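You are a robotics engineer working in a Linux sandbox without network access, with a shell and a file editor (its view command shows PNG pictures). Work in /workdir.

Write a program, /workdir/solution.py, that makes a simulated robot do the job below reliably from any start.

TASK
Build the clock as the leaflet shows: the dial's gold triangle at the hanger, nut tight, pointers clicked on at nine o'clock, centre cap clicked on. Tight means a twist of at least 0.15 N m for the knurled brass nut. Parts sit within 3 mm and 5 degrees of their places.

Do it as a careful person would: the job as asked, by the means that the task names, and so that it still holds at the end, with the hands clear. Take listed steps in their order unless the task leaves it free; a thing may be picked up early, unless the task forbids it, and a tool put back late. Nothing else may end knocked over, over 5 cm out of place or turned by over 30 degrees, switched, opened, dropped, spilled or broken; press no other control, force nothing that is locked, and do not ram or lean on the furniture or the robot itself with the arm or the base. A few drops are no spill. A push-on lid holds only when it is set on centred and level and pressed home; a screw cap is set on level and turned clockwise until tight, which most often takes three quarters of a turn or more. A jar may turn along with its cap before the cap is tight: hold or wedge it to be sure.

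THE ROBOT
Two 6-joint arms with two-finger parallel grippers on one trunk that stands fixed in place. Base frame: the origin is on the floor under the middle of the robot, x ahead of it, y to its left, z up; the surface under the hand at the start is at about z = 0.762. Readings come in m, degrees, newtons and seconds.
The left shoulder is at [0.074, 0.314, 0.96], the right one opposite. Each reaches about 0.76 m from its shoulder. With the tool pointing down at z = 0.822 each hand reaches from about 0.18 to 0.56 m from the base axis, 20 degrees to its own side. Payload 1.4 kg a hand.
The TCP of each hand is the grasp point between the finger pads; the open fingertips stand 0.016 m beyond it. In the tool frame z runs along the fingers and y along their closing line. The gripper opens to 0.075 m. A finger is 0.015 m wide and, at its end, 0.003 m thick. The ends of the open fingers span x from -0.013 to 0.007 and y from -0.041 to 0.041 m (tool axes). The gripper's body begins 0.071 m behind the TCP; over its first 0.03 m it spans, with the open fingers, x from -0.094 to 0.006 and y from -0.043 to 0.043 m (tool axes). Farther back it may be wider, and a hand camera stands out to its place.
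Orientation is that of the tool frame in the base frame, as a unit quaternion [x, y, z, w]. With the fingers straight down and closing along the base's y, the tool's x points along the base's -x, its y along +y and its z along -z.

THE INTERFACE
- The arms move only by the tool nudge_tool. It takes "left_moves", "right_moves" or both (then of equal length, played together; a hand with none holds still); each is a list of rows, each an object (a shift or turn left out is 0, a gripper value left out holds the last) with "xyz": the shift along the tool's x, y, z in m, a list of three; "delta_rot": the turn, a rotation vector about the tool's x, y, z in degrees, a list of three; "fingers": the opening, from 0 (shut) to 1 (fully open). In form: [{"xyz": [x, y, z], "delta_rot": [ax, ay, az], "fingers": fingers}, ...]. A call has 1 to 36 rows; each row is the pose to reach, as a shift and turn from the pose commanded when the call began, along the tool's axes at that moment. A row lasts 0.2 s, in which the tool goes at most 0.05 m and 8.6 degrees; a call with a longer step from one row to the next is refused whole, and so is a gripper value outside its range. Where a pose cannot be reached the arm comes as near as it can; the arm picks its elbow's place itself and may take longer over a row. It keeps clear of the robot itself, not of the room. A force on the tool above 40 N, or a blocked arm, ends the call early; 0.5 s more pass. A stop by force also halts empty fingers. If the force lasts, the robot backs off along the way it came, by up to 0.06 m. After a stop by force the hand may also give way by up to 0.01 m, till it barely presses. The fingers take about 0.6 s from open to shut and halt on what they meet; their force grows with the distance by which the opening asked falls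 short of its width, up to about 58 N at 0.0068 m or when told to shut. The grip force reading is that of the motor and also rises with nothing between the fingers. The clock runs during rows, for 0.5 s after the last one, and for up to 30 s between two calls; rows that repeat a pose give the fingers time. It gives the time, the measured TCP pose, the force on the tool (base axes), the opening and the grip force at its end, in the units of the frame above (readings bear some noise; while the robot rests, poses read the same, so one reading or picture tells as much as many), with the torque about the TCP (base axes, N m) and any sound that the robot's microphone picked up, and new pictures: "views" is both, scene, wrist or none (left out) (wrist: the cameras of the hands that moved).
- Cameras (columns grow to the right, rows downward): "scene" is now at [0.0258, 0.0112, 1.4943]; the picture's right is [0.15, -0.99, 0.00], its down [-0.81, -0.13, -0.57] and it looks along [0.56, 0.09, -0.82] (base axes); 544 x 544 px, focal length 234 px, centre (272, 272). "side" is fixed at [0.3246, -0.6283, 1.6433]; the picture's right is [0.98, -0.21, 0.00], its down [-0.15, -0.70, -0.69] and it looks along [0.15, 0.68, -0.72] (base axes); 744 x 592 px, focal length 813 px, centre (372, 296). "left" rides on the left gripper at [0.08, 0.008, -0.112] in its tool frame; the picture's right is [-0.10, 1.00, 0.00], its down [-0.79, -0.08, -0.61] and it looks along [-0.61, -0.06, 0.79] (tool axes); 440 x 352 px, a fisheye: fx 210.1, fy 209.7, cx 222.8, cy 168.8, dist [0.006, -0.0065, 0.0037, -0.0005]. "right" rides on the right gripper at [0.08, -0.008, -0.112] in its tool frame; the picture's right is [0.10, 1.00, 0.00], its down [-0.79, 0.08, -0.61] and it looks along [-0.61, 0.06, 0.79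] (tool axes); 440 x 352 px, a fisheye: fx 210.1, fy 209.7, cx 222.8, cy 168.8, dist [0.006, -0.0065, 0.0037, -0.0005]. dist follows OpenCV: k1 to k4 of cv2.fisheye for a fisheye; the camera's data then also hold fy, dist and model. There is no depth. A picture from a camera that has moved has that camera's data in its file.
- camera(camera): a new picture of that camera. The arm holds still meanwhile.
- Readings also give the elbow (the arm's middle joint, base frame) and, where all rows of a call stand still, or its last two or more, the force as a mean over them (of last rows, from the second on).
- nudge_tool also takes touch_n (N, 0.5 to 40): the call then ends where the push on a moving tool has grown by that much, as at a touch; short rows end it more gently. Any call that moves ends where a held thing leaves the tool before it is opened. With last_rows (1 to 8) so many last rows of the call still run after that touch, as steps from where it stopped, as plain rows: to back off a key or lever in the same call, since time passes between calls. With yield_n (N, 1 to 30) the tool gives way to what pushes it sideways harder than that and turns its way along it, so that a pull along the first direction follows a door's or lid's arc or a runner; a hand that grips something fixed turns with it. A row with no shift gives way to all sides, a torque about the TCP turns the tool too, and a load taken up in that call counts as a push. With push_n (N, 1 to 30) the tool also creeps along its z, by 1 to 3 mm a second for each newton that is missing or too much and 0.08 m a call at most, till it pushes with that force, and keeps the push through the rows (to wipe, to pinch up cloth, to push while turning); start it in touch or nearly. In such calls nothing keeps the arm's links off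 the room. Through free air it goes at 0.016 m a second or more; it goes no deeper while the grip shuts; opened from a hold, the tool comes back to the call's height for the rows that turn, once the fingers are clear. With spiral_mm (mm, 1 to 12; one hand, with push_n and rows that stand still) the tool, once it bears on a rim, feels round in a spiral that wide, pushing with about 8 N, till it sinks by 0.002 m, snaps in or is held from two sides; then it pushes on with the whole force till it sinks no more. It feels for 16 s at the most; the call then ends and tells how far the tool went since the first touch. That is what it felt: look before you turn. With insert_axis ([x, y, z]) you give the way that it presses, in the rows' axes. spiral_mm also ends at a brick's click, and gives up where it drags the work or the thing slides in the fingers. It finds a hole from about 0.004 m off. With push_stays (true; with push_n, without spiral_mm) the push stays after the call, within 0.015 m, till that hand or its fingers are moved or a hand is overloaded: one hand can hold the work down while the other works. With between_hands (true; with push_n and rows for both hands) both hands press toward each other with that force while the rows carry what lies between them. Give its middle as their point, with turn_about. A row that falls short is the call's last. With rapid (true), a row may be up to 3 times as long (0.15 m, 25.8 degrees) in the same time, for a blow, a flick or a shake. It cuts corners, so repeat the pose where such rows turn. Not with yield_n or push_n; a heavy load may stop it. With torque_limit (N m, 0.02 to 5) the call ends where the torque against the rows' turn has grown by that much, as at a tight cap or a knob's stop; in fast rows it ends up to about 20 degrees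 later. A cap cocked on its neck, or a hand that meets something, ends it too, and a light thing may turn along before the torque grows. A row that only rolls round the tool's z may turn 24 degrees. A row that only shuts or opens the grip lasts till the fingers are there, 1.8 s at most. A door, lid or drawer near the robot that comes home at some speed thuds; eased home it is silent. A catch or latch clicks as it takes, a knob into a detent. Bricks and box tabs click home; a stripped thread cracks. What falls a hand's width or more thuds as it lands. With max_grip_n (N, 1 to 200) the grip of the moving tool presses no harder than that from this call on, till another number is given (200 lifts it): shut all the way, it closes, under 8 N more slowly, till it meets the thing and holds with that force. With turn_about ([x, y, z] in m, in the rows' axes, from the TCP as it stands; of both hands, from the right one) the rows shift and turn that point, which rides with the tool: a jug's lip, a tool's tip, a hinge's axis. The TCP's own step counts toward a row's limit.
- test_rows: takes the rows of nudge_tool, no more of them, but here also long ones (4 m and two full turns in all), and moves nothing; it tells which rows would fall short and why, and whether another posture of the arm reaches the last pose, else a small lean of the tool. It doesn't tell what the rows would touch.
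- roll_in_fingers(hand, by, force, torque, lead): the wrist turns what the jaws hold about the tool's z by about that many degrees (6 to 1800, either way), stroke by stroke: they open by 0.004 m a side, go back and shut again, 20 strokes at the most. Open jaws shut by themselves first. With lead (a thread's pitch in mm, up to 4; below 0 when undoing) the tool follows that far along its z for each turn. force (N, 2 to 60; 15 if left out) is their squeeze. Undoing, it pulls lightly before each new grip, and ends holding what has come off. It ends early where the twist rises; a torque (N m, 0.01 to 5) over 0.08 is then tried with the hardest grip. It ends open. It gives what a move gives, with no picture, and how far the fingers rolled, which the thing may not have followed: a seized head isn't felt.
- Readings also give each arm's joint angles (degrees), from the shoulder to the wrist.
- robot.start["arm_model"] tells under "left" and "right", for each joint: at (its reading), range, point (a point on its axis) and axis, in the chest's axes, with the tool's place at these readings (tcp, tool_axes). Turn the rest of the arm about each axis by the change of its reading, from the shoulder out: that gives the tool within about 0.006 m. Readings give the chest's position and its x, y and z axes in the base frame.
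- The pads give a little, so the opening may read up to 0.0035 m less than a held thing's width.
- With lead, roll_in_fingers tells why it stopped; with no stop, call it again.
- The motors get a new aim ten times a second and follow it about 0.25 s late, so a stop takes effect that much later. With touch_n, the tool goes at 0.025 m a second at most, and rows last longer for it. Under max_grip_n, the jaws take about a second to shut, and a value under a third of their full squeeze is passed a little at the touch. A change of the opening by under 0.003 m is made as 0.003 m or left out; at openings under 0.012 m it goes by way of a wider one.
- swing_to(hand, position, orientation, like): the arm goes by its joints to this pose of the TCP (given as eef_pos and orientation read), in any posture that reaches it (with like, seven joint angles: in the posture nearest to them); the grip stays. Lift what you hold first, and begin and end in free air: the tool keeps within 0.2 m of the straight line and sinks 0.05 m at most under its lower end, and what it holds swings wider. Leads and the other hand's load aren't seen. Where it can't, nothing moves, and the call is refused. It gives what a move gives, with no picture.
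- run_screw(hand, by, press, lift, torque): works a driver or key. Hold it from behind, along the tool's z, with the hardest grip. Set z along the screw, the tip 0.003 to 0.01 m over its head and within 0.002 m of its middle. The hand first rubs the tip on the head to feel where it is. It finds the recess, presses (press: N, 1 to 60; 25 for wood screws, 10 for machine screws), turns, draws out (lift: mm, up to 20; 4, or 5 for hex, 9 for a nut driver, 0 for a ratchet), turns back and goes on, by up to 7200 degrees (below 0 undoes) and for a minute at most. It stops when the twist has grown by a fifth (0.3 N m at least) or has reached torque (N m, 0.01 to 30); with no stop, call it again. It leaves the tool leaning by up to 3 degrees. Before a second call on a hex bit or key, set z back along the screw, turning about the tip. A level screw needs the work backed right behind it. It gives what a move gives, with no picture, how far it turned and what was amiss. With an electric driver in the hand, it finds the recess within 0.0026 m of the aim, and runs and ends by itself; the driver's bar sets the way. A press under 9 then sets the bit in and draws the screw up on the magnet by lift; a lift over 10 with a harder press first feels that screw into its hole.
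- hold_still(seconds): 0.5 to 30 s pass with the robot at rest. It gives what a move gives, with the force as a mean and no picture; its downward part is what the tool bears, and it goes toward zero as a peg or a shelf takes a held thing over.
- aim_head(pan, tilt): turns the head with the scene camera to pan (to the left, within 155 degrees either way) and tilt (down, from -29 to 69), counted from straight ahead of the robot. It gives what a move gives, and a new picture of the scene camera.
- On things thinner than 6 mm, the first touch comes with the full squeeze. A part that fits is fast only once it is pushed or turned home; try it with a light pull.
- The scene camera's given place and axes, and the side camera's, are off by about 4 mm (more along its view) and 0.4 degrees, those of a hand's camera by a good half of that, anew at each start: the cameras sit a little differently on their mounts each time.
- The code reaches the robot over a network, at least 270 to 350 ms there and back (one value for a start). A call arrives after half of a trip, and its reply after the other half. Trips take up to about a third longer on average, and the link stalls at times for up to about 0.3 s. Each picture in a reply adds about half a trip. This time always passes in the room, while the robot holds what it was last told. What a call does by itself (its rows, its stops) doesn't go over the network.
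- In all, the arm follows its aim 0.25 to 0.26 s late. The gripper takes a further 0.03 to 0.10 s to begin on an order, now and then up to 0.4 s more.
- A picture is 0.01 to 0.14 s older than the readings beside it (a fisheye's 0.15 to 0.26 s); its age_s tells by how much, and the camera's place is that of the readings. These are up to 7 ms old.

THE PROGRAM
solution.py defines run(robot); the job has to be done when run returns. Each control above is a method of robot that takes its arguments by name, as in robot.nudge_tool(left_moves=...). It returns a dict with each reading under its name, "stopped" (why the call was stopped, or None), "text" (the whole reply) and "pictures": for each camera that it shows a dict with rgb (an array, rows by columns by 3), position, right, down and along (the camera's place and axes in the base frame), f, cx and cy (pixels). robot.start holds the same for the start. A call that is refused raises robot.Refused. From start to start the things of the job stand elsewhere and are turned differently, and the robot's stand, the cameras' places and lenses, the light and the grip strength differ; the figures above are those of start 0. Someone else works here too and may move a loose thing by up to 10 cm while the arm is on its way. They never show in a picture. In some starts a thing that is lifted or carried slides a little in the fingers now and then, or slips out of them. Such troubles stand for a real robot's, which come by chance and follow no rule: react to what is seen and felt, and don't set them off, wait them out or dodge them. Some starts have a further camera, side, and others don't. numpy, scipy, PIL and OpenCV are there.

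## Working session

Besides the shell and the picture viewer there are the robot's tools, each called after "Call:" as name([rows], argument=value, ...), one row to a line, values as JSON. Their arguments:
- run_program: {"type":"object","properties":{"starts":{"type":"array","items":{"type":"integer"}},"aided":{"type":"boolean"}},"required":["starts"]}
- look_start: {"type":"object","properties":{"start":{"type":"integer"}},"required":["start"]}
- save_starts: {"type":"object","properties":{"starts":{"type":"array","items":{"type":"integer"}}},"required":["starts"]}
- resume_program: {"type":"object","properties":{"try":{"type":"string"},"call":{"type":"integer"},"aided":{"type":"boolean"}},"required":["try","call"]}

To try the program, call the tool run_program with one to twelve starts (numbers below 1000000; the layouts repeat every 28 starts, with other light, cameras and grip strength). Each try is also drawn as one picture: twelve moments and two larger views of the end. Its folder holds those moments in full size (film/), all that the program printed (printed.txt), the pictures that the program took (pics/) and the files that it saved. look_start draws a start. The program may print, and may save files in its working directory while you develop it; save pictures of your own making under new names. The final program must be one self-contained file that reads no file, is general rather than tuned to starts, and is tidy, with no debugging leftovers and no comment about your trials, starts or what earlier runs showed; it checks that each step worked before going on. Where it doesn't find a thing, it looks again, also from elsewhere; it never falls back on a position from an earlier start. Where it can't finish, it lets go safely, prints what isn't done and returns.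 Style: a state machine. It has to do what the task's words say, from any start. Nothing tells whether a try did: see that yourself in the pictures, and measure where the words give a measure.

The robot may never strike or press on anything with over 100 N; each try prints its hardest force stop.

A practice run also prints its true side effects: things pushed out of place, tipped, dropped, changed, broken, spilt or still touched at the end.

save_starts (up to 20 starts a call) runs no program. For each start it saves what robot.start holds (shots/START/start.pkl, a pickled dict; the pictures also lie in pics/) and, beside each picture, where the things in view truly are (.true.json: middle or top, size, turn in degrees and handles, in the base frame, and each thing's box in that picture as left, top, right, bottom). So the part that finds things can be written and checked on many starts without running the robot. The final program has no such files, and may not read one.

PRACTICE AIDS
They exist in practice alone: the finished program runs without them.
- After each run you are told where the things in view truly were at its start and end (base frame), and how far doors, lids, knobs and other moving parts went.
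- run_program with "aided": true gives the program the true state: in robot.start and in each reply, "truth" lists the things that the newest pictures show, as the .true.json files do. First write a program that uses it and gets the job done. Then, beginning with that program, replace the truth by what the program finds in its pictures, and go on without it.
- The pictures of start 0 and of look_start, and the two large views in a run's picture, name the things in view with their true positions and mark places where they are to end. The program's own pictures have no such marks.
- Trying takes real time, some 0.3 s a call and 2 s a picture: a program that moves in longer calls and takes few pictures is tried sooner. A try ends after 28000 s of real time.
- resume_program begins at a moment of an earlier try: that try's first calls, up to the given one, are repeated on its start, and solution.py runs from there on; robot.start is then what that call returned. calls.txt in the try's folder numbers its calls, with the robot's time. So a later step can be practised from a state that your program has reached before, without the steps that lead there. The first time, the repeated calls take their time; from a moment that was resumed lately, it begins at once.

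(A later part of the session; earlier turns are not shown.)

```bash
cd /workdir && cat src/09_job2.py
```

```text
class Job(Moves):
    """The state machine. Each state is a method that returns the name of the next one."""

    def run(self):
        state = 'survey'
        while state:
            try:
                state = self.step(state)
            except (Trouble, self.world.robot.Refused, np.linalg.LinAlgError) as trouble:
                print(f'{self.name}: {trouble}')
                self.tries[self.name] += 1
                if state in ('give_up', 'finish'):
                    state = 'report'
                else:
                    state = 'recover' if self.tries[self.name] <= 8 and self.world.time < PATIENCE else 'give_up'

    def step(self, state):
        return getattr(self, state)()

    # ---- beginning

    def survey(self):
        self.find(PATCHES)
        self.world.tie(self.world.hanger, self.clock, 0)
        return 'calibrate'

    def calibrate(self):
        """Finds each camera's place on its hand from the open fingers over the bare bench."""
        for arm in self.world.arms:
            for y, azimuth in ((0.17, -25), (0.12, -45), (0.22, -10)):
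                arm.glide(frame([0.27, y * arm.sign, 0.84], lean(azimuth * arm.sign, -25)), FULL_OPENING)
                bodies, guess = arm.bodies(), inv(arm.camera)
                fit = Fit(arm.shoot(), bodies[:4], guess, placed(bodies[4:], guess), belief(0.003, 0.23),
                          pivot=ORIGIN, reaches=(10, 7, 4, 3, 2, 2))
                if fit.share > 0.6:
                    arm.camera = inv(fit.pose)
                    break
            else:
                raise NotSeen(f'the {arm.side} fingers do not show clearly')
            self.park(arm)
        return 'choose'

    def choose(self):
        """Takes the work up where the next part stands."""
        if not self.todo:
            return 'finish'
        if self.arm and self.arm.part:
            return 'watch' if self.name == 'dial' else 'thread'
        if self.holder is None:
            return 'search_dial' if self.name == 'dial' else 'search'
        if self.threaded:
            return {'dial': 'turn_dial', 'nut': 'run_down_nut'}.get(self.name, 'inspect')
        return 'fetch_dial' if self.name == 'dial' else 'fetch'

    def done(self):
        print(f'{self.todo.pop(0)}: done')
        self.world.clicked = False
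        return 'choose'

    # ---- the small parts

    def fetch(self):
        world, name, part, holder = self.world, self.name, self.part, self.holder
        if slant(holder.place(name)) > 135:
            raise OutOfReach('it lies upside down')
        arm = max(world.arms, key=self.plan)
        score, tilt, azimuth, at_shaft = self.plan(arm)
        if score == -np.inf:
            raise OutOfReach('neither hand can get at it')
        loose, benched = self.astray, self.benched

        def look():
            if benched:
                self.see_loose(arm, guide=True)
            else:
                world.sight(arm, holder, learn=False)

        self.take_over(arm)
        arm.glide(aloft(self.at_part(azimuth, tilt)), self.opening)
        world.sight(arm, holder, span=9)
        _, tilt, azimuth, at_shaft = max(self.plan(arm), (-1e3, tilt, azimuth, at_shaft))
        shown = []
        for height, step, span in ((0.045, 0.02, 3), (0.016, 0.012, 0), (0.003, 0.004, 0)):
            arm.move(self.at_part(azimuth, tilt, height), step=step)
            if not loose:
                shown.append(holder.share_of(name, world.sight(arm, holder, span)[1]))
                continue
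            if span or not benched:
                with suppress(NotSeen):
                    world.sight(arm, holder, span, learn=not benched)
            shown.append(self.see_loose(arm, span + 2, guide=benched and not span))
        if max(shown) < 0.4:
            self.miss()
        if benched:
            self.touch_ground(arm)
            look()
        arm.servo(CORNER, apply(self.at_part(azimuth, tilt), CORNER), look, azimuth, (0.0008, 0.0007, 0.0007))
        if loose and part.hold < 0:    # a thin part is taken with the fingertips on the ground
            self.touch_ground(arm)
        arm.play([arm.command] * 6, 0, max_grip_n=part.grip)
        if self.tipped:                # the fingers turn its faces square to them
            pose = holder.place(name)
            square = about_z(wrap(2 * (azimuth - heading(pose))) / 2)
            holder.parts[name] = inv(holder.pose) @ turned(pose, apply(pose, self.width / 2 * UP), square)
        look()
        seated = self.threaded and holder.parts[name][2, 3] < part.seat + 0.003
        self.pick_up(arm, inv(arm.pose) @ holder.place(name))
        self.grasp = tilt, at_shaft
        if seated and part.angle is not None:
            self.turn(arm, arm.pose, at_shaft - azimuth)
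            return 'align'
        arm.move(shifted(arm.pose, 0.03 * (-arm.pose[:3, 2] if benched else UP)), step=0.004)
        self.check_load(arm, arm.shoot())
        return 'thread'

    def thread(self):
        world, arm, part = self.world, self.arm, self.part
        tilt, azimuth = self.grasp

        def goal(height):
            R = lean(azimuth, tilt)
            if part.angle is not None:
                R = about_z(np.clip(self.off_its_hour(frame(R=R) @ arm.load), -leeway, leeway)) @ R
            return frame(self.on_shaft(height) - R @ arm.load[:3, 3], R)

        def look(closely=False):
            shot, _ = world.sight(arm, self.clock, learn=False)
            if closely or not self.holds(arm):
                self.check_load(arm, shot)

        self.tries['threadings'] += 1
        if self.tries['threadings'] > 2 or slant(frame(R=lean(0, tilt)) @ arm.load) > 12:
            return 'lay_out'
        for leeway in (20, 10, 5, 0):    # how far the hand may turn to make up for a pointer's angle in it
            if arm.bend([aloft(goal(0))]) and arm.bend([goal(part.rest)]) > 46:
                break
        self.rise(arm)
        arm.glide(aloft(goal(0)))
        self.check_load(arm, world.sight(arm, self.clock, span=9)[0])
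        for height, step in ((0.018, 0.012), (0.007, 0.004)):
            arm.move(goal(SHAFT_TOP + height), step=step)
            shot, _ = world.sight(arm, self.clock)
        self.check_load(arm, shot)
        self.centre_dial(arm, shot)
        self.lower(arm, look, UPRIGHT, doubt=(0.002 if self.tries[self.name] else 0.0012, 0.0005))
        if self.name in CLICKING:
            return 'press' if part.angle is None else 'align'
        return 'start_nut' if self.name == 'nut' else 'release'

    def align(self):
        """Turns a pointer to its hour; one that is far off or hard to see is set down, to be looked at from above."""
        arm = self.arm
        for _ in range(5):
            share = self.check_load(arm, self.world.sight(arm, self.clock, learn=False)[0])
            miss = self.off_its_hour(arm.pose @ arm.load)
            if abs(miss) > 12 or share < 0.65:
                break
            if abs(miss) < 2:
                return 'press'
            self.turn(arm, arm.pose, miss)
        return 'release'

    def press(self):
        """Presses the held part home, as hard as the pads' friction allows."""
        self.bear_down(self.arm, self.arm.load[:3, 3], most=27)
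        return 'release'

    def release(self):
        self.put_down(self.arm, self.part.rest if self.waiting else self.part.seat)
        self.let_go(self.arm, lift=0.03)
        return 'inspect'

    def inspect(self):
        """Checks the part where it was left; one that is not home yet is pushed or taken up again."""
        part = self.part
        self.lay(self.clock.parts[self.name][2, 3], heading(self.clock.parts[self.name]))
        pose = self.survey_part(self.arm)
        high = pose[2, 3] > part.seat + 0.003
        askew = 0 if part.angle is None else abs(self.off_its_hour(self.clock.pose @ pose))
        self.lay(pose[2, 3] if high else part.rest if self.waiting else part.seat, heading(pose))
        if self.world.clicked and (high or askew > 5):
            self.faults.append(f'the {self.name} has clicked on out of place')
        if self.world.clicked or not (high or self.waiting):
            return 'done'
        self.count(f'fresh starts with the {self.name}', 6)
        return 'fetch' if high or askew > 3 else 'push'

    def push(self):
        """Pushes a part home from above, with the fingertips on either side of the shaft."""
        top = self.on_shaft(self.part.rest + max(solid.starts[:, 2].max() for solid in SHAPES[self.name]))

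        def post(arm, tilt, height):
            R = lean(arm.radial(top), tilt)
            return frame(top + height * UP - R @ CORNER, R)

        def look():
            self.world.sight(arm, self.clock, learn=False)

        def ease(arm, tilt):
            return min(arm.bend([aloft(post(arm, tilt, 0))]) and arm.bend([post(arm, tilt, 0)]), 52) - 0.5 * tilt

        arm, tilt = max(product(self.world.arms, range(24, 49, 3)), key=lambda choice: ease(*choice))
        self.take_over(arm)
        arm.glide(aloft(post(arm, tilt, 0)), 2 * self.part.bore + 0.002)
        self.world.sight(arm, self.clock, span=9)
        for height in (0.016, 0.003):
            arm.move(post(arm, tilt, height), step=0.004)
            look()
        arm.servo(CORNER, top + 0.001 * UP, look, arm.radial(top), (0.0008, 0.0007, 0.001))
        self.bear_down(arm, CORNER, most=36)
        arm.move(shifted(arm.pose, 0.03 * UP), step=0.005)
        return 'inspect'

    # ---- the dial

    def fetch_dial(self):
        world, arm, board = self.world, self.world.left, self.board

        def goal(back, up):
            centre = apply(board.place('dial'), DIAL_THICKNESS / 2 * UP)
            return shifted(edgewise(centre, azimuth, 10), up * UP - back * toward(azimuth))

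        if self.holder is not board or board.parts['dial'][2, 3] < self.part.home[2, 3] - 0.006:
            raise OutOfReach('it can be taken by its rim only from its stand')
        for azimuth in range(-6 * abs(self.variation), -80, -3):
            if arm.bend([goal(0.04, 0.09), goal(0.04, 0.01), goal(0, 0), goal(0, 0.1)], margin=8 + 3 * self.variation):
                break
        self.take_over(arm)
        arm.glide(goal(0.04, 0.09), 0.032)
        world.sight(arm, board, span=9)
        for back, up, step in ((0.04, 0.012, 0.02), (0.02, 0.003, 0.012), (0, 0.002, 0.006)):
            arm.move(goal(back, up), step=step)
            world.sight(arm, board)
        start = arm.pose
        for opening, up in ((0.022, 0.003), (0.014, 0.006), (0, 0.008)):
            arm.move(shifted(start, up * UP), opening, strain=0, max_grip_n=self.part.grip)
            arm.play([arm.command] * 3, opening)
        self.pick_up(arm, inv(edgewise(DIAL_THICKNESS / 2 * UP, 0, 0)))
        arm.move(shifted(arm.pose, 0.03 * UP), step=0.006)
        arm.move(shifted(start, 0.1 * UP))
        return 'watch'

    def watch(self):
        """Stations the right camera over the clock: the hand that holds the dial sees only its edge."""
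        world = self.world
        self.overlook(world.right, back=0.06, height=0.125)
        world.sight(world.right, self.clock, span=9)
        world.sight(world.right, self.clock)
        world.tie(world.hanger, self.clock, 0)
        return 'thread_dial'

    def thread_dial(self):
        arm, observer, part = self.world.left, self.world.right, self.part

        def goal(height):
            R = edgewise(ORIGIN, azimuth, dip)[:3, :3]
            return frame(self.on_shaft(height) - R @ arm.load[:3, 3], R)

        def look(closely=False):
            if not self.holds(arm):
                raise Trouble('it has left the fingers')
            expected = arm.pose @ arm.load
            arm.bias[:3] += (self.see_dial(observer, expected, 2 * closely) - expected)[:3, 3]

        for dip, azimuth in ((dip, azimuth) for dip in range(3, 13) for azimuth in range(-90, -40, 3)):
            low = goal(part.seat)
            if arm.bend([goal(SHAFT_TOP + 0.025), low, shifted(low, -0.045 * low[:3, 2])]):
                break
        arm.glide(goal(SHAFT_TOP + 0.025))
        arm.load = inv(arm.pose) @ self.see_dial(observer, arm.pose @ arm.load, span=5)
        for height, step in ((0.014, 0.008), (0.006, 0.004)):
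            arm.move(goal(SHAFT_TOP + height), step=step)
            look()
        self.lower(arm, look, SIDEWAYS, doubt=(0.0012, 0.0012))
        self.note_dial(frame(self.on_shaft(part.seat), about_z(heading(arm.pose @ arm.load))))
        self.withdraw(arm)
        self.note_dial(self.see_dial(observer, self.clock.place('dial')))
        return 'turn_dial'

    def turn_dial(self):
        """Rubs the dial round till its triangle is at the hanger."""
        arm = self.arm
        self.take_over(arm)
        angle, lost = self.read_dial(arm), 0
        for _ in range(8):
            miss = DIAL_LEAD - angle
            if abs(miss) < 1.6:
                break
            by = np.clip(miss + lost * np.sign(miss), -60, 60) / np.interp(abs(miss), (5, 15), (1, 1.2))
            self.rub(arm, by)
            before, angle = angle, self.read_dial(arm)
            lost = np.clip((lost + np.sign(by) * (by + before - angle)) / 2, 0, 4) if abs(by) < 15 else 0
        if self.name == 'dial' and abs(angle) > 4:
            raise Trouble('it does not turn to the hanger')
        self.find_shaft(arm)
        return 'done' if self.name == 'dial' else 'run_down_nut'

    # ---- the nut

    def start_nut(self):
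        self.put_down(self.arm, self.part.rest)
        self.turn(self.arm, self.arm.pose, -12)
        self.let_go(self.arm, lift=0.03)
        return 'run_down_nut'

    def run_down_nut(self):
        """Spins the nut down with a light grip; a dial that has crept is set right while it is still free."""
        first, last = self.go_to_nut()
        while (gap := self.clock.parts['nut'][2, 3] - self.part.seat) > 0.0003:
            self.count('strokes', 90)
            self.stroke(first, last, grip=18)
            if gap < 0.0009 and self.dial_angle < -1.2:
                return 'turn_dial'
        return 'tighten'

    def tighten(self):
        """Turns the nut in small steps with a hard grip; it is tight once a fresh grip meets its twist at once."""
        _, first, last = self.strokes
        met = None
        for _ in range(14):
            before, met = met, self.stroke(first, last, grip=48, steps=int((first - last) / 7))
            if before and met and met <= 3:
                return 'check_nut'
        raise Trouble('it does not get tight')

    def check_nut(self):
        self.world.loosen(self.clock, 0.0002, 1)
        self.find_shaft(self.arm)
        if self.survey_part(self.arm)[2, 3] > self.part.seat + 0.002 or abs(self.dial_angle) > 4.3:
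            return 'undo_nut'
        return 'done'

    def undo_nut(self):
        """Frees the dial, or a nut that has jammed, by most of a turn."""
        self.count('loosenings', 2)
        first, last = self.go_to_nut()
        for _ in range(int(300 / (first - last - 15)) + 1):
            self.stroke(last + 15, first, grip=50)
        return 'turn_dial'

    # ---- trouble, and the end

    def recover(self):
        """Gets the hand clear and looks round afresh, so that the work can be taken up where it stands."""
        arm = self.arm
        if arm is None:
            return 'survey'
        arm.relax()
        if arm.part and self.holds(arm):
            self.rise(arm)
            return 'choose'
        if arm.part:
            self.lost_at = apply(arm.pose, arm.load[:3, 3])
            place = apply(inv(self.clock.pose), self.lost_at)
            if np.hypot(*place[:2]) < 0.005 and (place[2] < SHAFT_TOP or self.name == 'dial'):
                self.put_down(arm, self.part.rest)
        elif self.holder and self.astray and self.name != 'dial':
            self.forget()
        self.withdraw(arm)
        arm.bias[:] = 0
        if self.holder is not self.clock:
            self.find({self.board.name: BOARD_PATCHES + [DIAL_PATCH] * ('dial' in self.board.parts)}, again=True)
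        return 'choose'

    def search(self):
        """Looks for a missing part: where it was lost, then over its board, over the clock and all round them."""
        places = [self.lost_at, self.board.pose[:3, 3], self.shaft]
        places += [self.lost_at + 0.13 * toward(azimuth) for azimuth in (180, 90, -90, 0)]
        examined = []
        for place in places:
            leads = []
            with suppress(OutOfReach):
                arm = self.peer(place, 10 * self.variation - 10)
                leads = self.leads(arm, arm.shoot())
            for lead in leads[:4]:
                if all(np.linalg.norm(lead.place - other) > 0.02 for other in examined):
                    examined.append(lead.place)
                    with suppress(NotSeen, OutOfReach):
                        self.note_part(self.examine(lead))
                        return 'choose'
        raise NotSeen('it cannot be found')

    def search_dial(self):
        """A dial that has slipped can be taken again only if it has fallen back on its stand."""
        home = self.board.pose @ self.part.home
        pose = self.see_dial(self.peer(home[:3, 3], 15 * self.variation), home, span=9)
        self.board.parts['dial'] = inv(self.board.pose) @ pose
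        return 'fetch_dial'

    def lay_out(self):
        """Sets down a part that sits crooked in the fingers or will not go on; it falls flat and is taken afresh."""
        world, arm = self.world, self.arm
        board = world.things['dial board' if arm is world.left else 'pointer board']
        self.count('attempts at laying it out', 6)
        self.rise(arm)
        arm.glide(aloft(self.over_spot(arm, board)))
        world.sight(arm, board, span=9)
        post = self.over_spot(arm, board)
        for height, step in ((0.03, 0.015), (0.008, 0.006)):
            arm.move(shifted(post, height * UP), step=step)
            with suppress(NotSeen):
                world.sight(arm, board, span=3, learn=False)
        arm.move(shifted(post, -0.001 * UP), step=0.003, strain=0)
        self.lost_at = apply(arm.pose, arm.load[:3, 3])
        self.withdraw(arm)
        return 'search'

    def give_up(self):
        """Sets a held part back where it was taken from."""
        arm = self.arm
        if arm is None:
            return 'finish'
        if arm.part and self.holds(arm):
            holder, pose = self.taken_at
            self.rise(arm)
            arm.glide(aloft(holder.pose @ pose))
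            with suppress(NotSeen):
                self.world.sight(arm, holder, span=9)
            arm.move(shifted(holder.pose @ pose, 0.003 * UP), step=0.006)
        self.withdraw(arm)
        return 'finish'

    def finish(self):
        for arm in self.world.arms:
            self.park(arm)
        return 'report'

    def report(self):
        lacking = self.faults + [f'the {name} is not fitted' for name in self.todo]
        print(f'Not done: {"; ".join(lacking)}.' if lacking else 'The clock is built.')


def run(robot):
    Job(robot).run()
```

```bash
cd /workdir && cat mock.py; cat dev.py
```

```text
"""kinematic mock: checks reach and python errors of the whole job on all layouts"""
import sys,pickle,time,types
import clock as C
from clock import *
np.set_printoptions(precision=0,suppress=True,linewidth=220)
lay=np.load('v/layout.npy')
class Robot:
    class Refused(Exception): pass
    def __init__(s,n):
        s.start=pickle.load(open(f'shots/{n}/start.pkl','rb')); s.r={k:v for k,v in s.start.items()}; s.l=lay[n%28]
        s.ch={d:Chain(s.start,d) for d in('left','right')}; s.q={d:np.array(s.start[d+'_joint angles'])[JOINTS] for d in s.ch}
        s.aim={d:frame(s.start[d+'_eef_pos'],Rotation.from_quat(s.start[d+'_orientation']).as_matrix()) for d in s.ch}; s.c=dict(s.q); s.n=0; s.notes=[]; s.dial=30.; s.turn=0; s.bear=0; s.hard=0; s.dropped=set(); s.rng=np.random.default_rng(n+SEED); s.empty=False; s.lies=None; s.laid=False
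    def nudge_tool(s,**k):
        s.n+=1; d='left' if 'left_moves' in k else 'right'; A=s.aim[d]; ch=s.ch[d]; r=dict(s.r,stopped=None); last=A; j=s.job; assert 0<len(k[d+'_moves'])<=36
        for row in k[d+'_moves']:
            T=A@frame(row['xyz'],rotation(np.radians(row['delta_rot']))); t=twist(T,last); last=T
            assert np.linalg.norm(t[:3])<=.05 and np.degrees(np.linalg.norm(t[3:]))<=8.6
            c=ch.inverse(T,s.c[d])
            if c is None or min((c-ch.low).min(),(ch.high-c).min())<-.01: s.notes.append(f'ROW! {s.state} {j.name} {d} {c}'); continue
            s.c[d]=c
            if not s.bear: s.q[d]=np.clip(s.q[d],c-FRICTION,c+FRICTION)
            if 'fingers' in row:
                w=row['fingers']*.075
                s.r[d+'_gripper_width']=w if w>0 or s.state=='turn_dial' else (THICKNESS[j.name] if j.tipped else j.part.width)-.001
            tip=apply(ch.pose(s.q[d]),CORNER); o=s.ch['left' if d=='right' else 'right'].pose(s.q['left' if d=='right' else 'right'])
            s.near=min(getattr(s,'near',9),np.linalg.norm(o[:3,3]-tip))
        s.aim[d]=last; r=s.put(d)
        if s.bear: s.bear+=1
        if s.bear>6 and s.state==('push' if PUSH else 'press'): r['heard']='snap'
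        if s.state=='tighten': s.hard+=1; r[d+'_ft_torque']=[0,0,.3*(s.hard>30)]
        if s.state=='thread' and j.name in DROP and j.name not in s.dropped:
            s.dropped.add(j.name); s.r[d+'_gripper_width']=r[d+'_gripper_width']=0; r['stopped']='left'
            for e in s.ch: s.aim[e]=s.ch[e].pose(s.q[e]); s.c[e]=s.q[e]
        return r
    def put(s,d):
        T=s.ch[d].pose(s.q[d]); s.r[d+'_eef_pos']=T[:3,3]; s.r[d+'_orientation']=Rotation.from_matrix(T[:3,:3]).as_quat(); s.r[d+'_joint angles']=np.insert(s.q[d],2,0); return dict(s.r,stopped=None)
    def swing_to(s,hand,position,orientation,like):
        T=frame(position,Rotation.from_quat(orientation).as_matrix()); assert np.abs(twist(T,s.aim[hand])).max()<1e-6 and len(like)==7; s.notes.append('sw'); return dict(s.r,stopped=None)
    def camera(s,camera): return dict(s.r,stopped=None)
def find(j,wanted,again=False):
    for a in j.world.arms: j.park(a)
    l=j.world.robot.l
    for n,(x,y,a) in {'clock':(.53,l[1],0),'dial board':(l[2],l[1]+l[3],l[4]),'pointer board':(l[5],l[1]+l[6],l[7])}.items(): j.world.settle(j.world.things[n],frame([x,y,0],about_z(a)))
C.Moves.find=find
class F:
    share=1
    def __init__(s,shot,b,g,*a,**k): s.pose=g
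C.Fit=F; C.Thing.share_of=lambda *a:1; C.Arm.shoot=lambda a:None
C.World.sight=lambda *a,**k:(None,F(None,None,np.eye(4)))
C.triangle_angle=lambda *a:(0,1)
import os
PUSH=os.environ.get('PUSH'); SEED=int(os.environ.get('SEED',0)); DROP=[n for n in PARTS if n[:3] in os.environ.get('DROP','')]
obear=C.Moves.bear_down
def bear(j,*a,**k):
    j.world.robot.bear=1; obear(j,*a,**k); j.world.robot.bear=0
C.Moves.bear_down=bear
def truth(j):
    g=j.world.robot.rng; r_=j.world.robot; a=g.uniform(-180,180)
    if r_.laid: return frame(j.lost_at*[1,1,0]+BOARD_TOP*UP,about_z(a))
    u=g.random()**2; p=(1-u)*(j.board.pose@j.part.home)[:3,3]+u*j.shaft+g.normal(size=3)*.025
    p=j.world.ground(p*[1,1,0]+UP,-UP); ways=attitudes(j.name)[:3]; k=g.integers(len(ways)); R=ways[k][g.integers(len(ways[k]))]
    r_.notes.append(f'[{j.name[:3]} r{np.hypot(*(p-j.shaft)[:2])*1e3:.0f} z{p[2]:.3f} k{k} {heading(R):.0f}]'); return frame(p-extent(j.name,frame(R=R))[1]*UP,R)
def leads(j,arm):
    r=j.world.robot
    if r.lies is None: r.lies=truth(j)
    f=Finding(50,1,r.lies,np.eye(6)*1e-6); return [Lead(1,r.lies[:3,3],[f])]
C.Moves.leads=leads
C.World.measure=lambda w,arm,shot,solids,pose,*a,**k:Finding(9,1,pose,None)
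C.Moves.see_dial=lambda j,arm,g,span=0: frame(g[:3,3],about_z(j.world.robot.dial))
def survey_part(j,arm): j.overlook(arm,20*j.variation,back=.01,height=.08); return j.clock.parts[j.name]
C.Moves.survey_part=survey_part
def pulse(a,shift,az,point,look,joints):
    r=a.world.robot; J=about_z(az).T@np.radians(a.jacobian(point)[:3]); m=list(joints); d=np.zeros(6); d[m]=np.linalg.solve(J[:,m],np.r_[shift,0][:3])
    r.q[a.side]=r.q[a.side]+d; a.read(r.put(a.side)); look()
    u=unit(J[:,m[1]]),unit(J[:,m[2]]); r.cond[r.state[:2]+r.job.name[:2]]=(a.side[0],round(a.q[2]),round(np.degrees(np.arccos(abs(u[0]@u[1])))))
C.Arm.pulse=pulse
orub=C.Moves.rub
def rub(j,arm,by): orub(j,arm,by); j.world.robot.dial+=by*.9
C.Moves.rub=rub
ostep=C.Job.step
def step(j,st):
    r=j.world.robot; r.state=st
    if st=='tighten' and not r.turn and UNDO: r.turn=1; j.world.tie(j.clock,j.world.hanger,-5); r.dial=-5
    if st=='lay_out':
        r.laid=True; r.lies=None; b=j.world.things['dial board' if j.arm.side=='left' else 'pointer board']
        with suppress(OutOfReach): r.notes.append('lay%.0f'%slant(j.over_spot(j.arm,b)@j.arm.load))
    if st=='done': r.laid=False; r.lies=None
    if st=='thread': r.notes.append(f'{j.name[:2]}:{j.arm.side[0]}{j.grasp[0]}/{j.grasp[1]:.0f}')
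    if st=='tighten': r.notes.append(f'sw:{j.arm.side[0]}{np.array(j.strokes)}')
    return ostep(j,st)
C.Job.step=step
UNDO=os.environ.get('UNDO')
for n in map(int,sys.argv[1:]):
    r=Robot(n); r.cond={}; j=r.job=Job(r); out=[]; C.print=lambda x:out.append(x); t=time.time(); j.run()
    print(n,'y%.2f'%r.l[1],*[x for x in out if not x.endswith('done')],'calls',r.n,'near %.3f'%r.near,*dict.fromkeys(r.notes),'| minJ3',min(r.cond.items(),key=lambda x:x[1][1]),'cond',min(r.cond.items(),key=lambda x:x[1][2]),'%.0fs'%(time.time()-t),flush=True)
"""dev harness: logs, overlays, pickles"""
import sys,pickle,glob,time,traceback,os
sys.path.insert(0,'/workdir')
import clock as C
from clock import *
np.set_printoptions(precision=1,suppress=True,linewidth=190)
S=dict(calls=0,job=None,verbose=False,draw=True,stop=None,reply=None,pics=0)
import builtins
say=builtins.print
def print(*a,**k):
    if not S.get('file'): return say(*a)
    with open('log.txt','a') as f: say(*a,file=f)
def both(*a): print(*a); S.get('file') and not str(a[0]).endswith(': done') and say(*a)
C.print=both
def mm(x): return np.r_[x[:3]*1e3,np.degrees(x[3:])]
def wrapm(cls,name):
    def deco(f):
        old=getattr(cls,name)
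        setattr(cls,name,lambda self,*a,**k:f(old,self,*a,**k))
    return deco
C.World.__getstate__=lambda s:{k:v for k,v in s.__dict__.items() if k!='robot'}
_ids={id(s):(n,i) for n,ss in list(SHAPES.items())+[('SHAFT',SHAFT)] for i,s in enumerate(ss)}
class P(pickle.Pickler):
    def persistent_id(s,o): return _ids.get(id(o)) if isinstance(o,Solid) else None
class U(pickle.Unpickler):
    def persistent_load(s,p): return (SHAFT if p[0]=='SHAFT' else SHAPES[p[0]])[p[1]]
@wrapm(C.World,'call')
def _(old,w,control,**k):
    r=old(w,control,**k); S['calls']+=1
    if r.get('pictures'): S['pics']+=1
    if 'clock' in r: S['reply']=r
    if r.get('truth'): S['truth']={**S.get('truth',{}),**{t['name']:(S['calls'],t) for t in r['truth']}}
    if r.get('stopped'): print('   STOP',S['calls'],r['stopped'])
    if r.get('heard'): print('   HEARD',S['calls'],r['heard'])
    for key in r:
        if key not in w.robot.start and key not in('stopped','pictures','truth') and 'allow' not in key and 'mean' not in key and 'so far' not in key and 'camera' not in key and 'taken' not in key and key!='heard': print('   +',S['calls'],key,r[key])
    return r
def truth(*names):
    for n,(c,t) in S.get('truth',{}).items():
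        if any(x in n for x in names) and c>=S['calls']-1 and 'board' not in n and 'centre' in t: print('      T',n[-12:],np.array(t['centre'])*1e3,'yaw',t.get('yaw'),'tilt',t.get('tilt'),t.get('foot_top_z'))
def overlay(shot,fit,tag,others=()):
    if not S['draw']: return
    s=2; im=cv2.resize(shot.rgb,None,fx=s,fy=s,interpolation=cv2.INTER_CUBIC).clip(0,255).astype(np.uint8)
    if hasattr(fit,'points'):
        for u,g in zip(shot.project(apply(fit.pose,fit.points)),fit.found): cv2.circle(im,tuple(np.round((u+.5)*s-.5).astype(int)),1,(0,255,0) if g else (255,0,0),-1)
    cv2.imwrite(f'd{S["calls"]:04d}_{tag}.jpg',im[:,:,::-1],[1,80])
@wrapm(C.Fit,'__init__')
def _(old,f,shot,*a,**k): old(f,shot,*a,**k); S['fit']=f
@wrapm(C.World,'sight')
def _(old,w,arm,thing,span=0,learn=True):
    before=inv(thing.pose)@arm.pose
    try: shot,fit=old(w,arm,thing,span,learn)
    except NotSeen: overlay(S['shot'],S['fit'],'FAIL'); raise
    if learn or fit.share<.6: overlay(shot,fit,thing.name.split()[0])
    if learn or fit.share<.6: print(f'   sight {S["calls"]} {arm.side[0]} {thing.name[:5]} {fit.share:.2f} n{len(fit.found)} jump',mm(twist(inv(thing.pose)@arm.pose,before)))
    if learn and thing.dots() is not None:
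        print('      dial %.1f'%heading(inv(w.hanger.pose)@w.clock.pose),'tri %.1f %.2f'%triangle_angle(shot,fit.pose@thing.parts['dial']),'dots',(fit.owners<0).sum()//2,(fit.found&(fit.owners<0)).sum()//2,'| T',*['%s %s %s %s'%(k,S['truth'][n][1].get('yaw'),S['truth'][n][1].get('tilt'),np.array(S['truth'][n][1]['centre'])*1e3) for k,n in(('d','poured clock dial'),('n','knurled brass nut'),('w','brass washer'),('m','clock movement')) if S.get('truth',{}).get(n,(0,))[0]==S['calls']])
    return shot,fit
@wrapm(C.Arm,'shoot')
def _(old,a): S['shot']=old(a); return S['shot']
@wrapm(C.World,'measure')
def _(old,w,arm,shot,solids,pose,*a,**k):
    r=old(w,arm,shot,solids,pose,*a,**k); _,share,T,_=r
    if S.get('quiet'): S['last']=S.get('last',[])+[(r,S['fit'],pose)]; return r
    n=_ids[id(solids[0])][0]
    if S.get('mute'):
        S['cands'].append((share,T[:3,3]*1e3,heading(T),1e3*np.linalg.norm(twist(T,pose)[:3]),S['fit']))
    elif n!='dial' or 'dots' in k:
        overlay(shot,S['fit'],'m_'+n.split()[0]); X=inv(w.clock.pose)@T
        if n!='dial' or not S.get('inpulse'): print(f'   measure {S["calls"]} {n} {share:.2f} n{len(S["fit"].found)} d',mm(twist(T,pose)),'at',X[:3,3]*1e3,'hd %.1f sl %.1f'%(heading(X),slant(X))); truth({'cap':'centre cap','nut':'brass nut'}.get(n,n))
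    return r
def report(j,arm,shot,r,n,t0):
    _,fit,pose=next(x for x in S['last'] if x[0].pose is r); k=len(S['last']); pose=t0
    if n=='dial' and S.get('inpulse') and fit.share>.65: return
    overlay(shot,fit,'m_'+n.split()[0]); X=inv(j.clock.pose)@r
    print(f'   measure {S["calls"]} {n} {fit.share:.2f} n{len(fit.found)} d',mm(twist(r,pose)),'at',X[:3,3]*1e3,'hd %.1f sl %.1f'%(heading(X),slant(X)),'k',k); truth({'cap':'centre cap','nut':'brass nut'}.get(n,n))
@wrapm(C.Moves,'find_part')
def _(old,j,arm,shot,guess,*a):
    S['quiet']=1; S['last']=[]
    try: r=old(j,arm,shot,guess,*a)
    finally: S['quiet']=0
    report(j,arm,shot,r.pose,j.name,guess); return r
@wrapm(C.Moves,'see_dial')
def _(old,j,arm,guess,span=0):
    S['quiet']=1; S['last']=[]
    try: r=old(j,arm,guess,span)
    except NotSeen: overlay(S['shot'],S['fit'],'FAIL'); raise
    finally: S['quiet']=0
    report(j,arm,S['shot'],r,'dial',guess); S['fit']=next(x for x in S['last'] if x[0].pose is r)[1]; return r
@wrapm(C.Arm,'pulse')
def _(old,a,shift,az,point,look,joints):
    p0=apply(a.pose,point); S['inpulse']=1
    try: old(a,shift,az,point,look,joints)
    finally: S['inpulse']=0
    p=apply(a.pose,point); F=about_z(az); sh=a.world.clock.pose[:3,3]
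    if S['verbose']: print('      pulse',S['calls'],'want',shift*1e3,'got',(p-p0)@F*1e3,*(('at',(p-sh)@F*1e3) if np.linalg.norm((p-sh)[:2])<.03 else ()),'kick',np.round(a.kicks[joints][:,list(joints)].ravel()*100).astype(int),'%.2f'%S['fit'].share)
@wrapm(C.Arm,'servo')
def _(old,a,point,goal,look,az,*b,**k):
    c=S['calls']; e=(goal-apply(a.pose,point))@about_z(az)*1e3
    try: old(a,point,goal,look,az,*b,**k)
    finally: print('   servo',(S['calls']-c)//2,'err',e,'->',(goal-apply(a.pose,point))@about_z(az)*1e3,'J3 %.0f'%a.q[2])
@wrapm(C.Moves,'lower')
def _(old,j,arm,*a,**k):
    c=S['calls']
    try: old(j,arm,*a,**k)
    finally: X=inv(j.clock.pose)@arm.pose@arm.load; print('   lowered',j.name,(S['calls']-c)//2,X[:3,3]*1e3,'hd %.1f'%heading(X),'q',arm.q,arm.side,'open %.1f'%(arm.opening*1e3))
@wrapm(C.Moves,'sink')
def _(old,j,aim,where,*a):
    r=old(j,aim,where,*a); print('   sink aim',aim*1e3,'end',where()*1e3,'touches',len(r)); truth({'cap':'centre cap','nut':'brass nut'}.get(j.name,j.name)); return r
@wrapm(C.Arm,'play')
def _(old,a,*b,**k):
    try: old(a,*b,**k)
    finally:
        if S.get('bear'): print('      press',S['calls'],'F',np.array(S['reply'][a.side+'_force']),'strain',a.command-a.q,'open %.1f'%(a.opening*1e3))
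@wrapm(C.Moves,'bear_down')
def _(old,j,arm,point,most):
    if S['state']=='press' and j.name[:3] in S.get('push',''): return
    S['bear']=1
    try: old(j,arm,point,most)
    finally: S['bear']=0
@wrapm(C.Arm,'glide')
def _(old,a,goal,*b,**k):
    j=S['job']; u=S.get('drop',{}).get(j.name[:3])
    if S['state']=='thread' and u is not None:
        del S['drop'][j.name[:3]]; old(a,shifted(a.pose,twist(goal,a.pose)*u)); w=a.opening
        a.relax(w+.01,rows=4); a.relax(0,rows=5); print('   DROPPED at',apply(a.pose,a.load[:3,3])*1e3); raise Stopped('emulated drop')
    old(a,goal,*b,**k)
@wrapm(C.Moves,'plan')
def _(old,j,arm):
    r=old(j,arm)
    if r[0]>-1e3 and r!=S.get('plan'): print('   plan',arm.side,np.array(r))
    S['plan']=r; return r
def tname(n): return {'cap':'centre cap','nut':'brass nut'}.get(n,n)
@wrapm(C.Moves,'leads')
def _(old,j,arm,shot):
    S['quiet']=1; S['last']=[]
    try: r=old(j,arm,shot)
    finally: S['quiet']=0
    print('   leads',S['calls'],len(r))
    for l in r[:4]: print('      lead %.2f'%l.score,l.place*1e3,*['| m%d s%.2f hd%.0f sl%.0f'%(f.merit,f.share,heading(f.pose),slant(f.pose)) for f in l.findings])
    truth(tname(j.name))
    if r: overlay(S['shot'],next(x for x in S['last'] if x[0] is best(r[0].findings))[1],'search')
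    return r
_fuse=C.fuse
def fuse(a,b):
    r=_fuse(a,b); r.share and print('      fuse m%d s%.2f'%r[:2],r.pose[:3,3]*1e3,'hd%.0f sl%.0f'%(heading(r.pose),slant(r.pose)),'gap',mm(twist(a.pose,b.pose))); return r
C.fuse=fuse
@wrapm(C.Moves,'note_part')
def _(old,j,pose): old(j,pose); pose=j.holder.place(j.name); print('   FOUND',j.name,apply(pose,THICKNESS[j.name]/2*UP)*1e3,'hd %.0f sl %.0f'%(heading(pose),slant(pose)),'on',j.holder.name,'astray',j.astray)
@wrapm(C.Moves,'go_to_nut')
def _(old,j): r=old(j); print('   sweep',j.arm.side,np.array(j.strokes)); return r
@wrapm(C.Moves,'rub')
def _(old,j,arm,by): print('   rub %.1f from %.1f'%(by,j.dial_angle)); old(j,arm,by)
@wrapm(C.Thing,'share_of')
def _(old,t,n,fit): r=old(t,n,fit); print('      shown %.2f'%r); return r
@wrapm(C.Moves,'find')
def _(old,j,wanted,**k):
    old(j,wanted,**k)
    for n in wanted: T=j.world.things[n].pose; print('   found',n,T[:3,3]*1e3,'%.0f'%heading(T))
@wrapm(C.Moves,'turn')
def _(old,j,arm,start,by):
    t0=arm.torque[2]
    try: old(j,arm,start,by)
    finally: print('   stroke',S['calls'],'torque %.2f -> %.2f'%(t0,arm.torque[2]),'F',np.array(S['reply'][arm.side+'_force']),'grip',S['reply'][arm.side+'_grip_force'],'turn %.1f of %.1f'%(wrap(heading(arm.pose)-heading(start)),by),'open %.1f'%(arm.opening*1e3))
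class Stop(Exception): pass
@wrapm(C.Job,'step')
def _(old,j,state):
    tag=state+'_'+j.name.split()[0]; S['job']=j; S['state']=state
    if S.pop('first',None): return S['begin']
    if state not in('choose','done'):
        with open(f'j{S["calls"]:04d}_{tag}.pkl','wb') as f: P(f).dump(j)
        print(f'== {tag} call {S["calls"]} pics {S["pics"]} t {S["reply"]["clock"] if S["reply"] else 0} real {time.time()-S["t0"]:.0f}')
    if S['stop'] and tag.startswith(S['stop']): raise Stop
    if time.time()-S['t0']>S.get('limit',1e9): raise Stop
    return old(j,state)
def load(run,call,robot=None):
    j=U(open(sorted(glob.glob(f'/workdir/runs/{run}*/j{call:04d}_*.pkl'),key=os.path.getmtime)[-1],'rb')).load(); j.world.robot=robot; S['calls']=call; return j
def go(robot,run=None,call=0,state=None,**k):
    S['file']=True; S.update(k); S['t0']=time.time()
    j=load(run,call,robot) if run else Job(robot)
    if state: S['first']=True; S['begin']=state
    try: j.run()
    except Stop: pass
    except Exception: both(traceback.format_exc())
    both('END call',S['calls'],'pics',S['pics'],'real %.0f'%(time.time()-S['t0']),'cpu %.0f'%time.process_time()); return j
```

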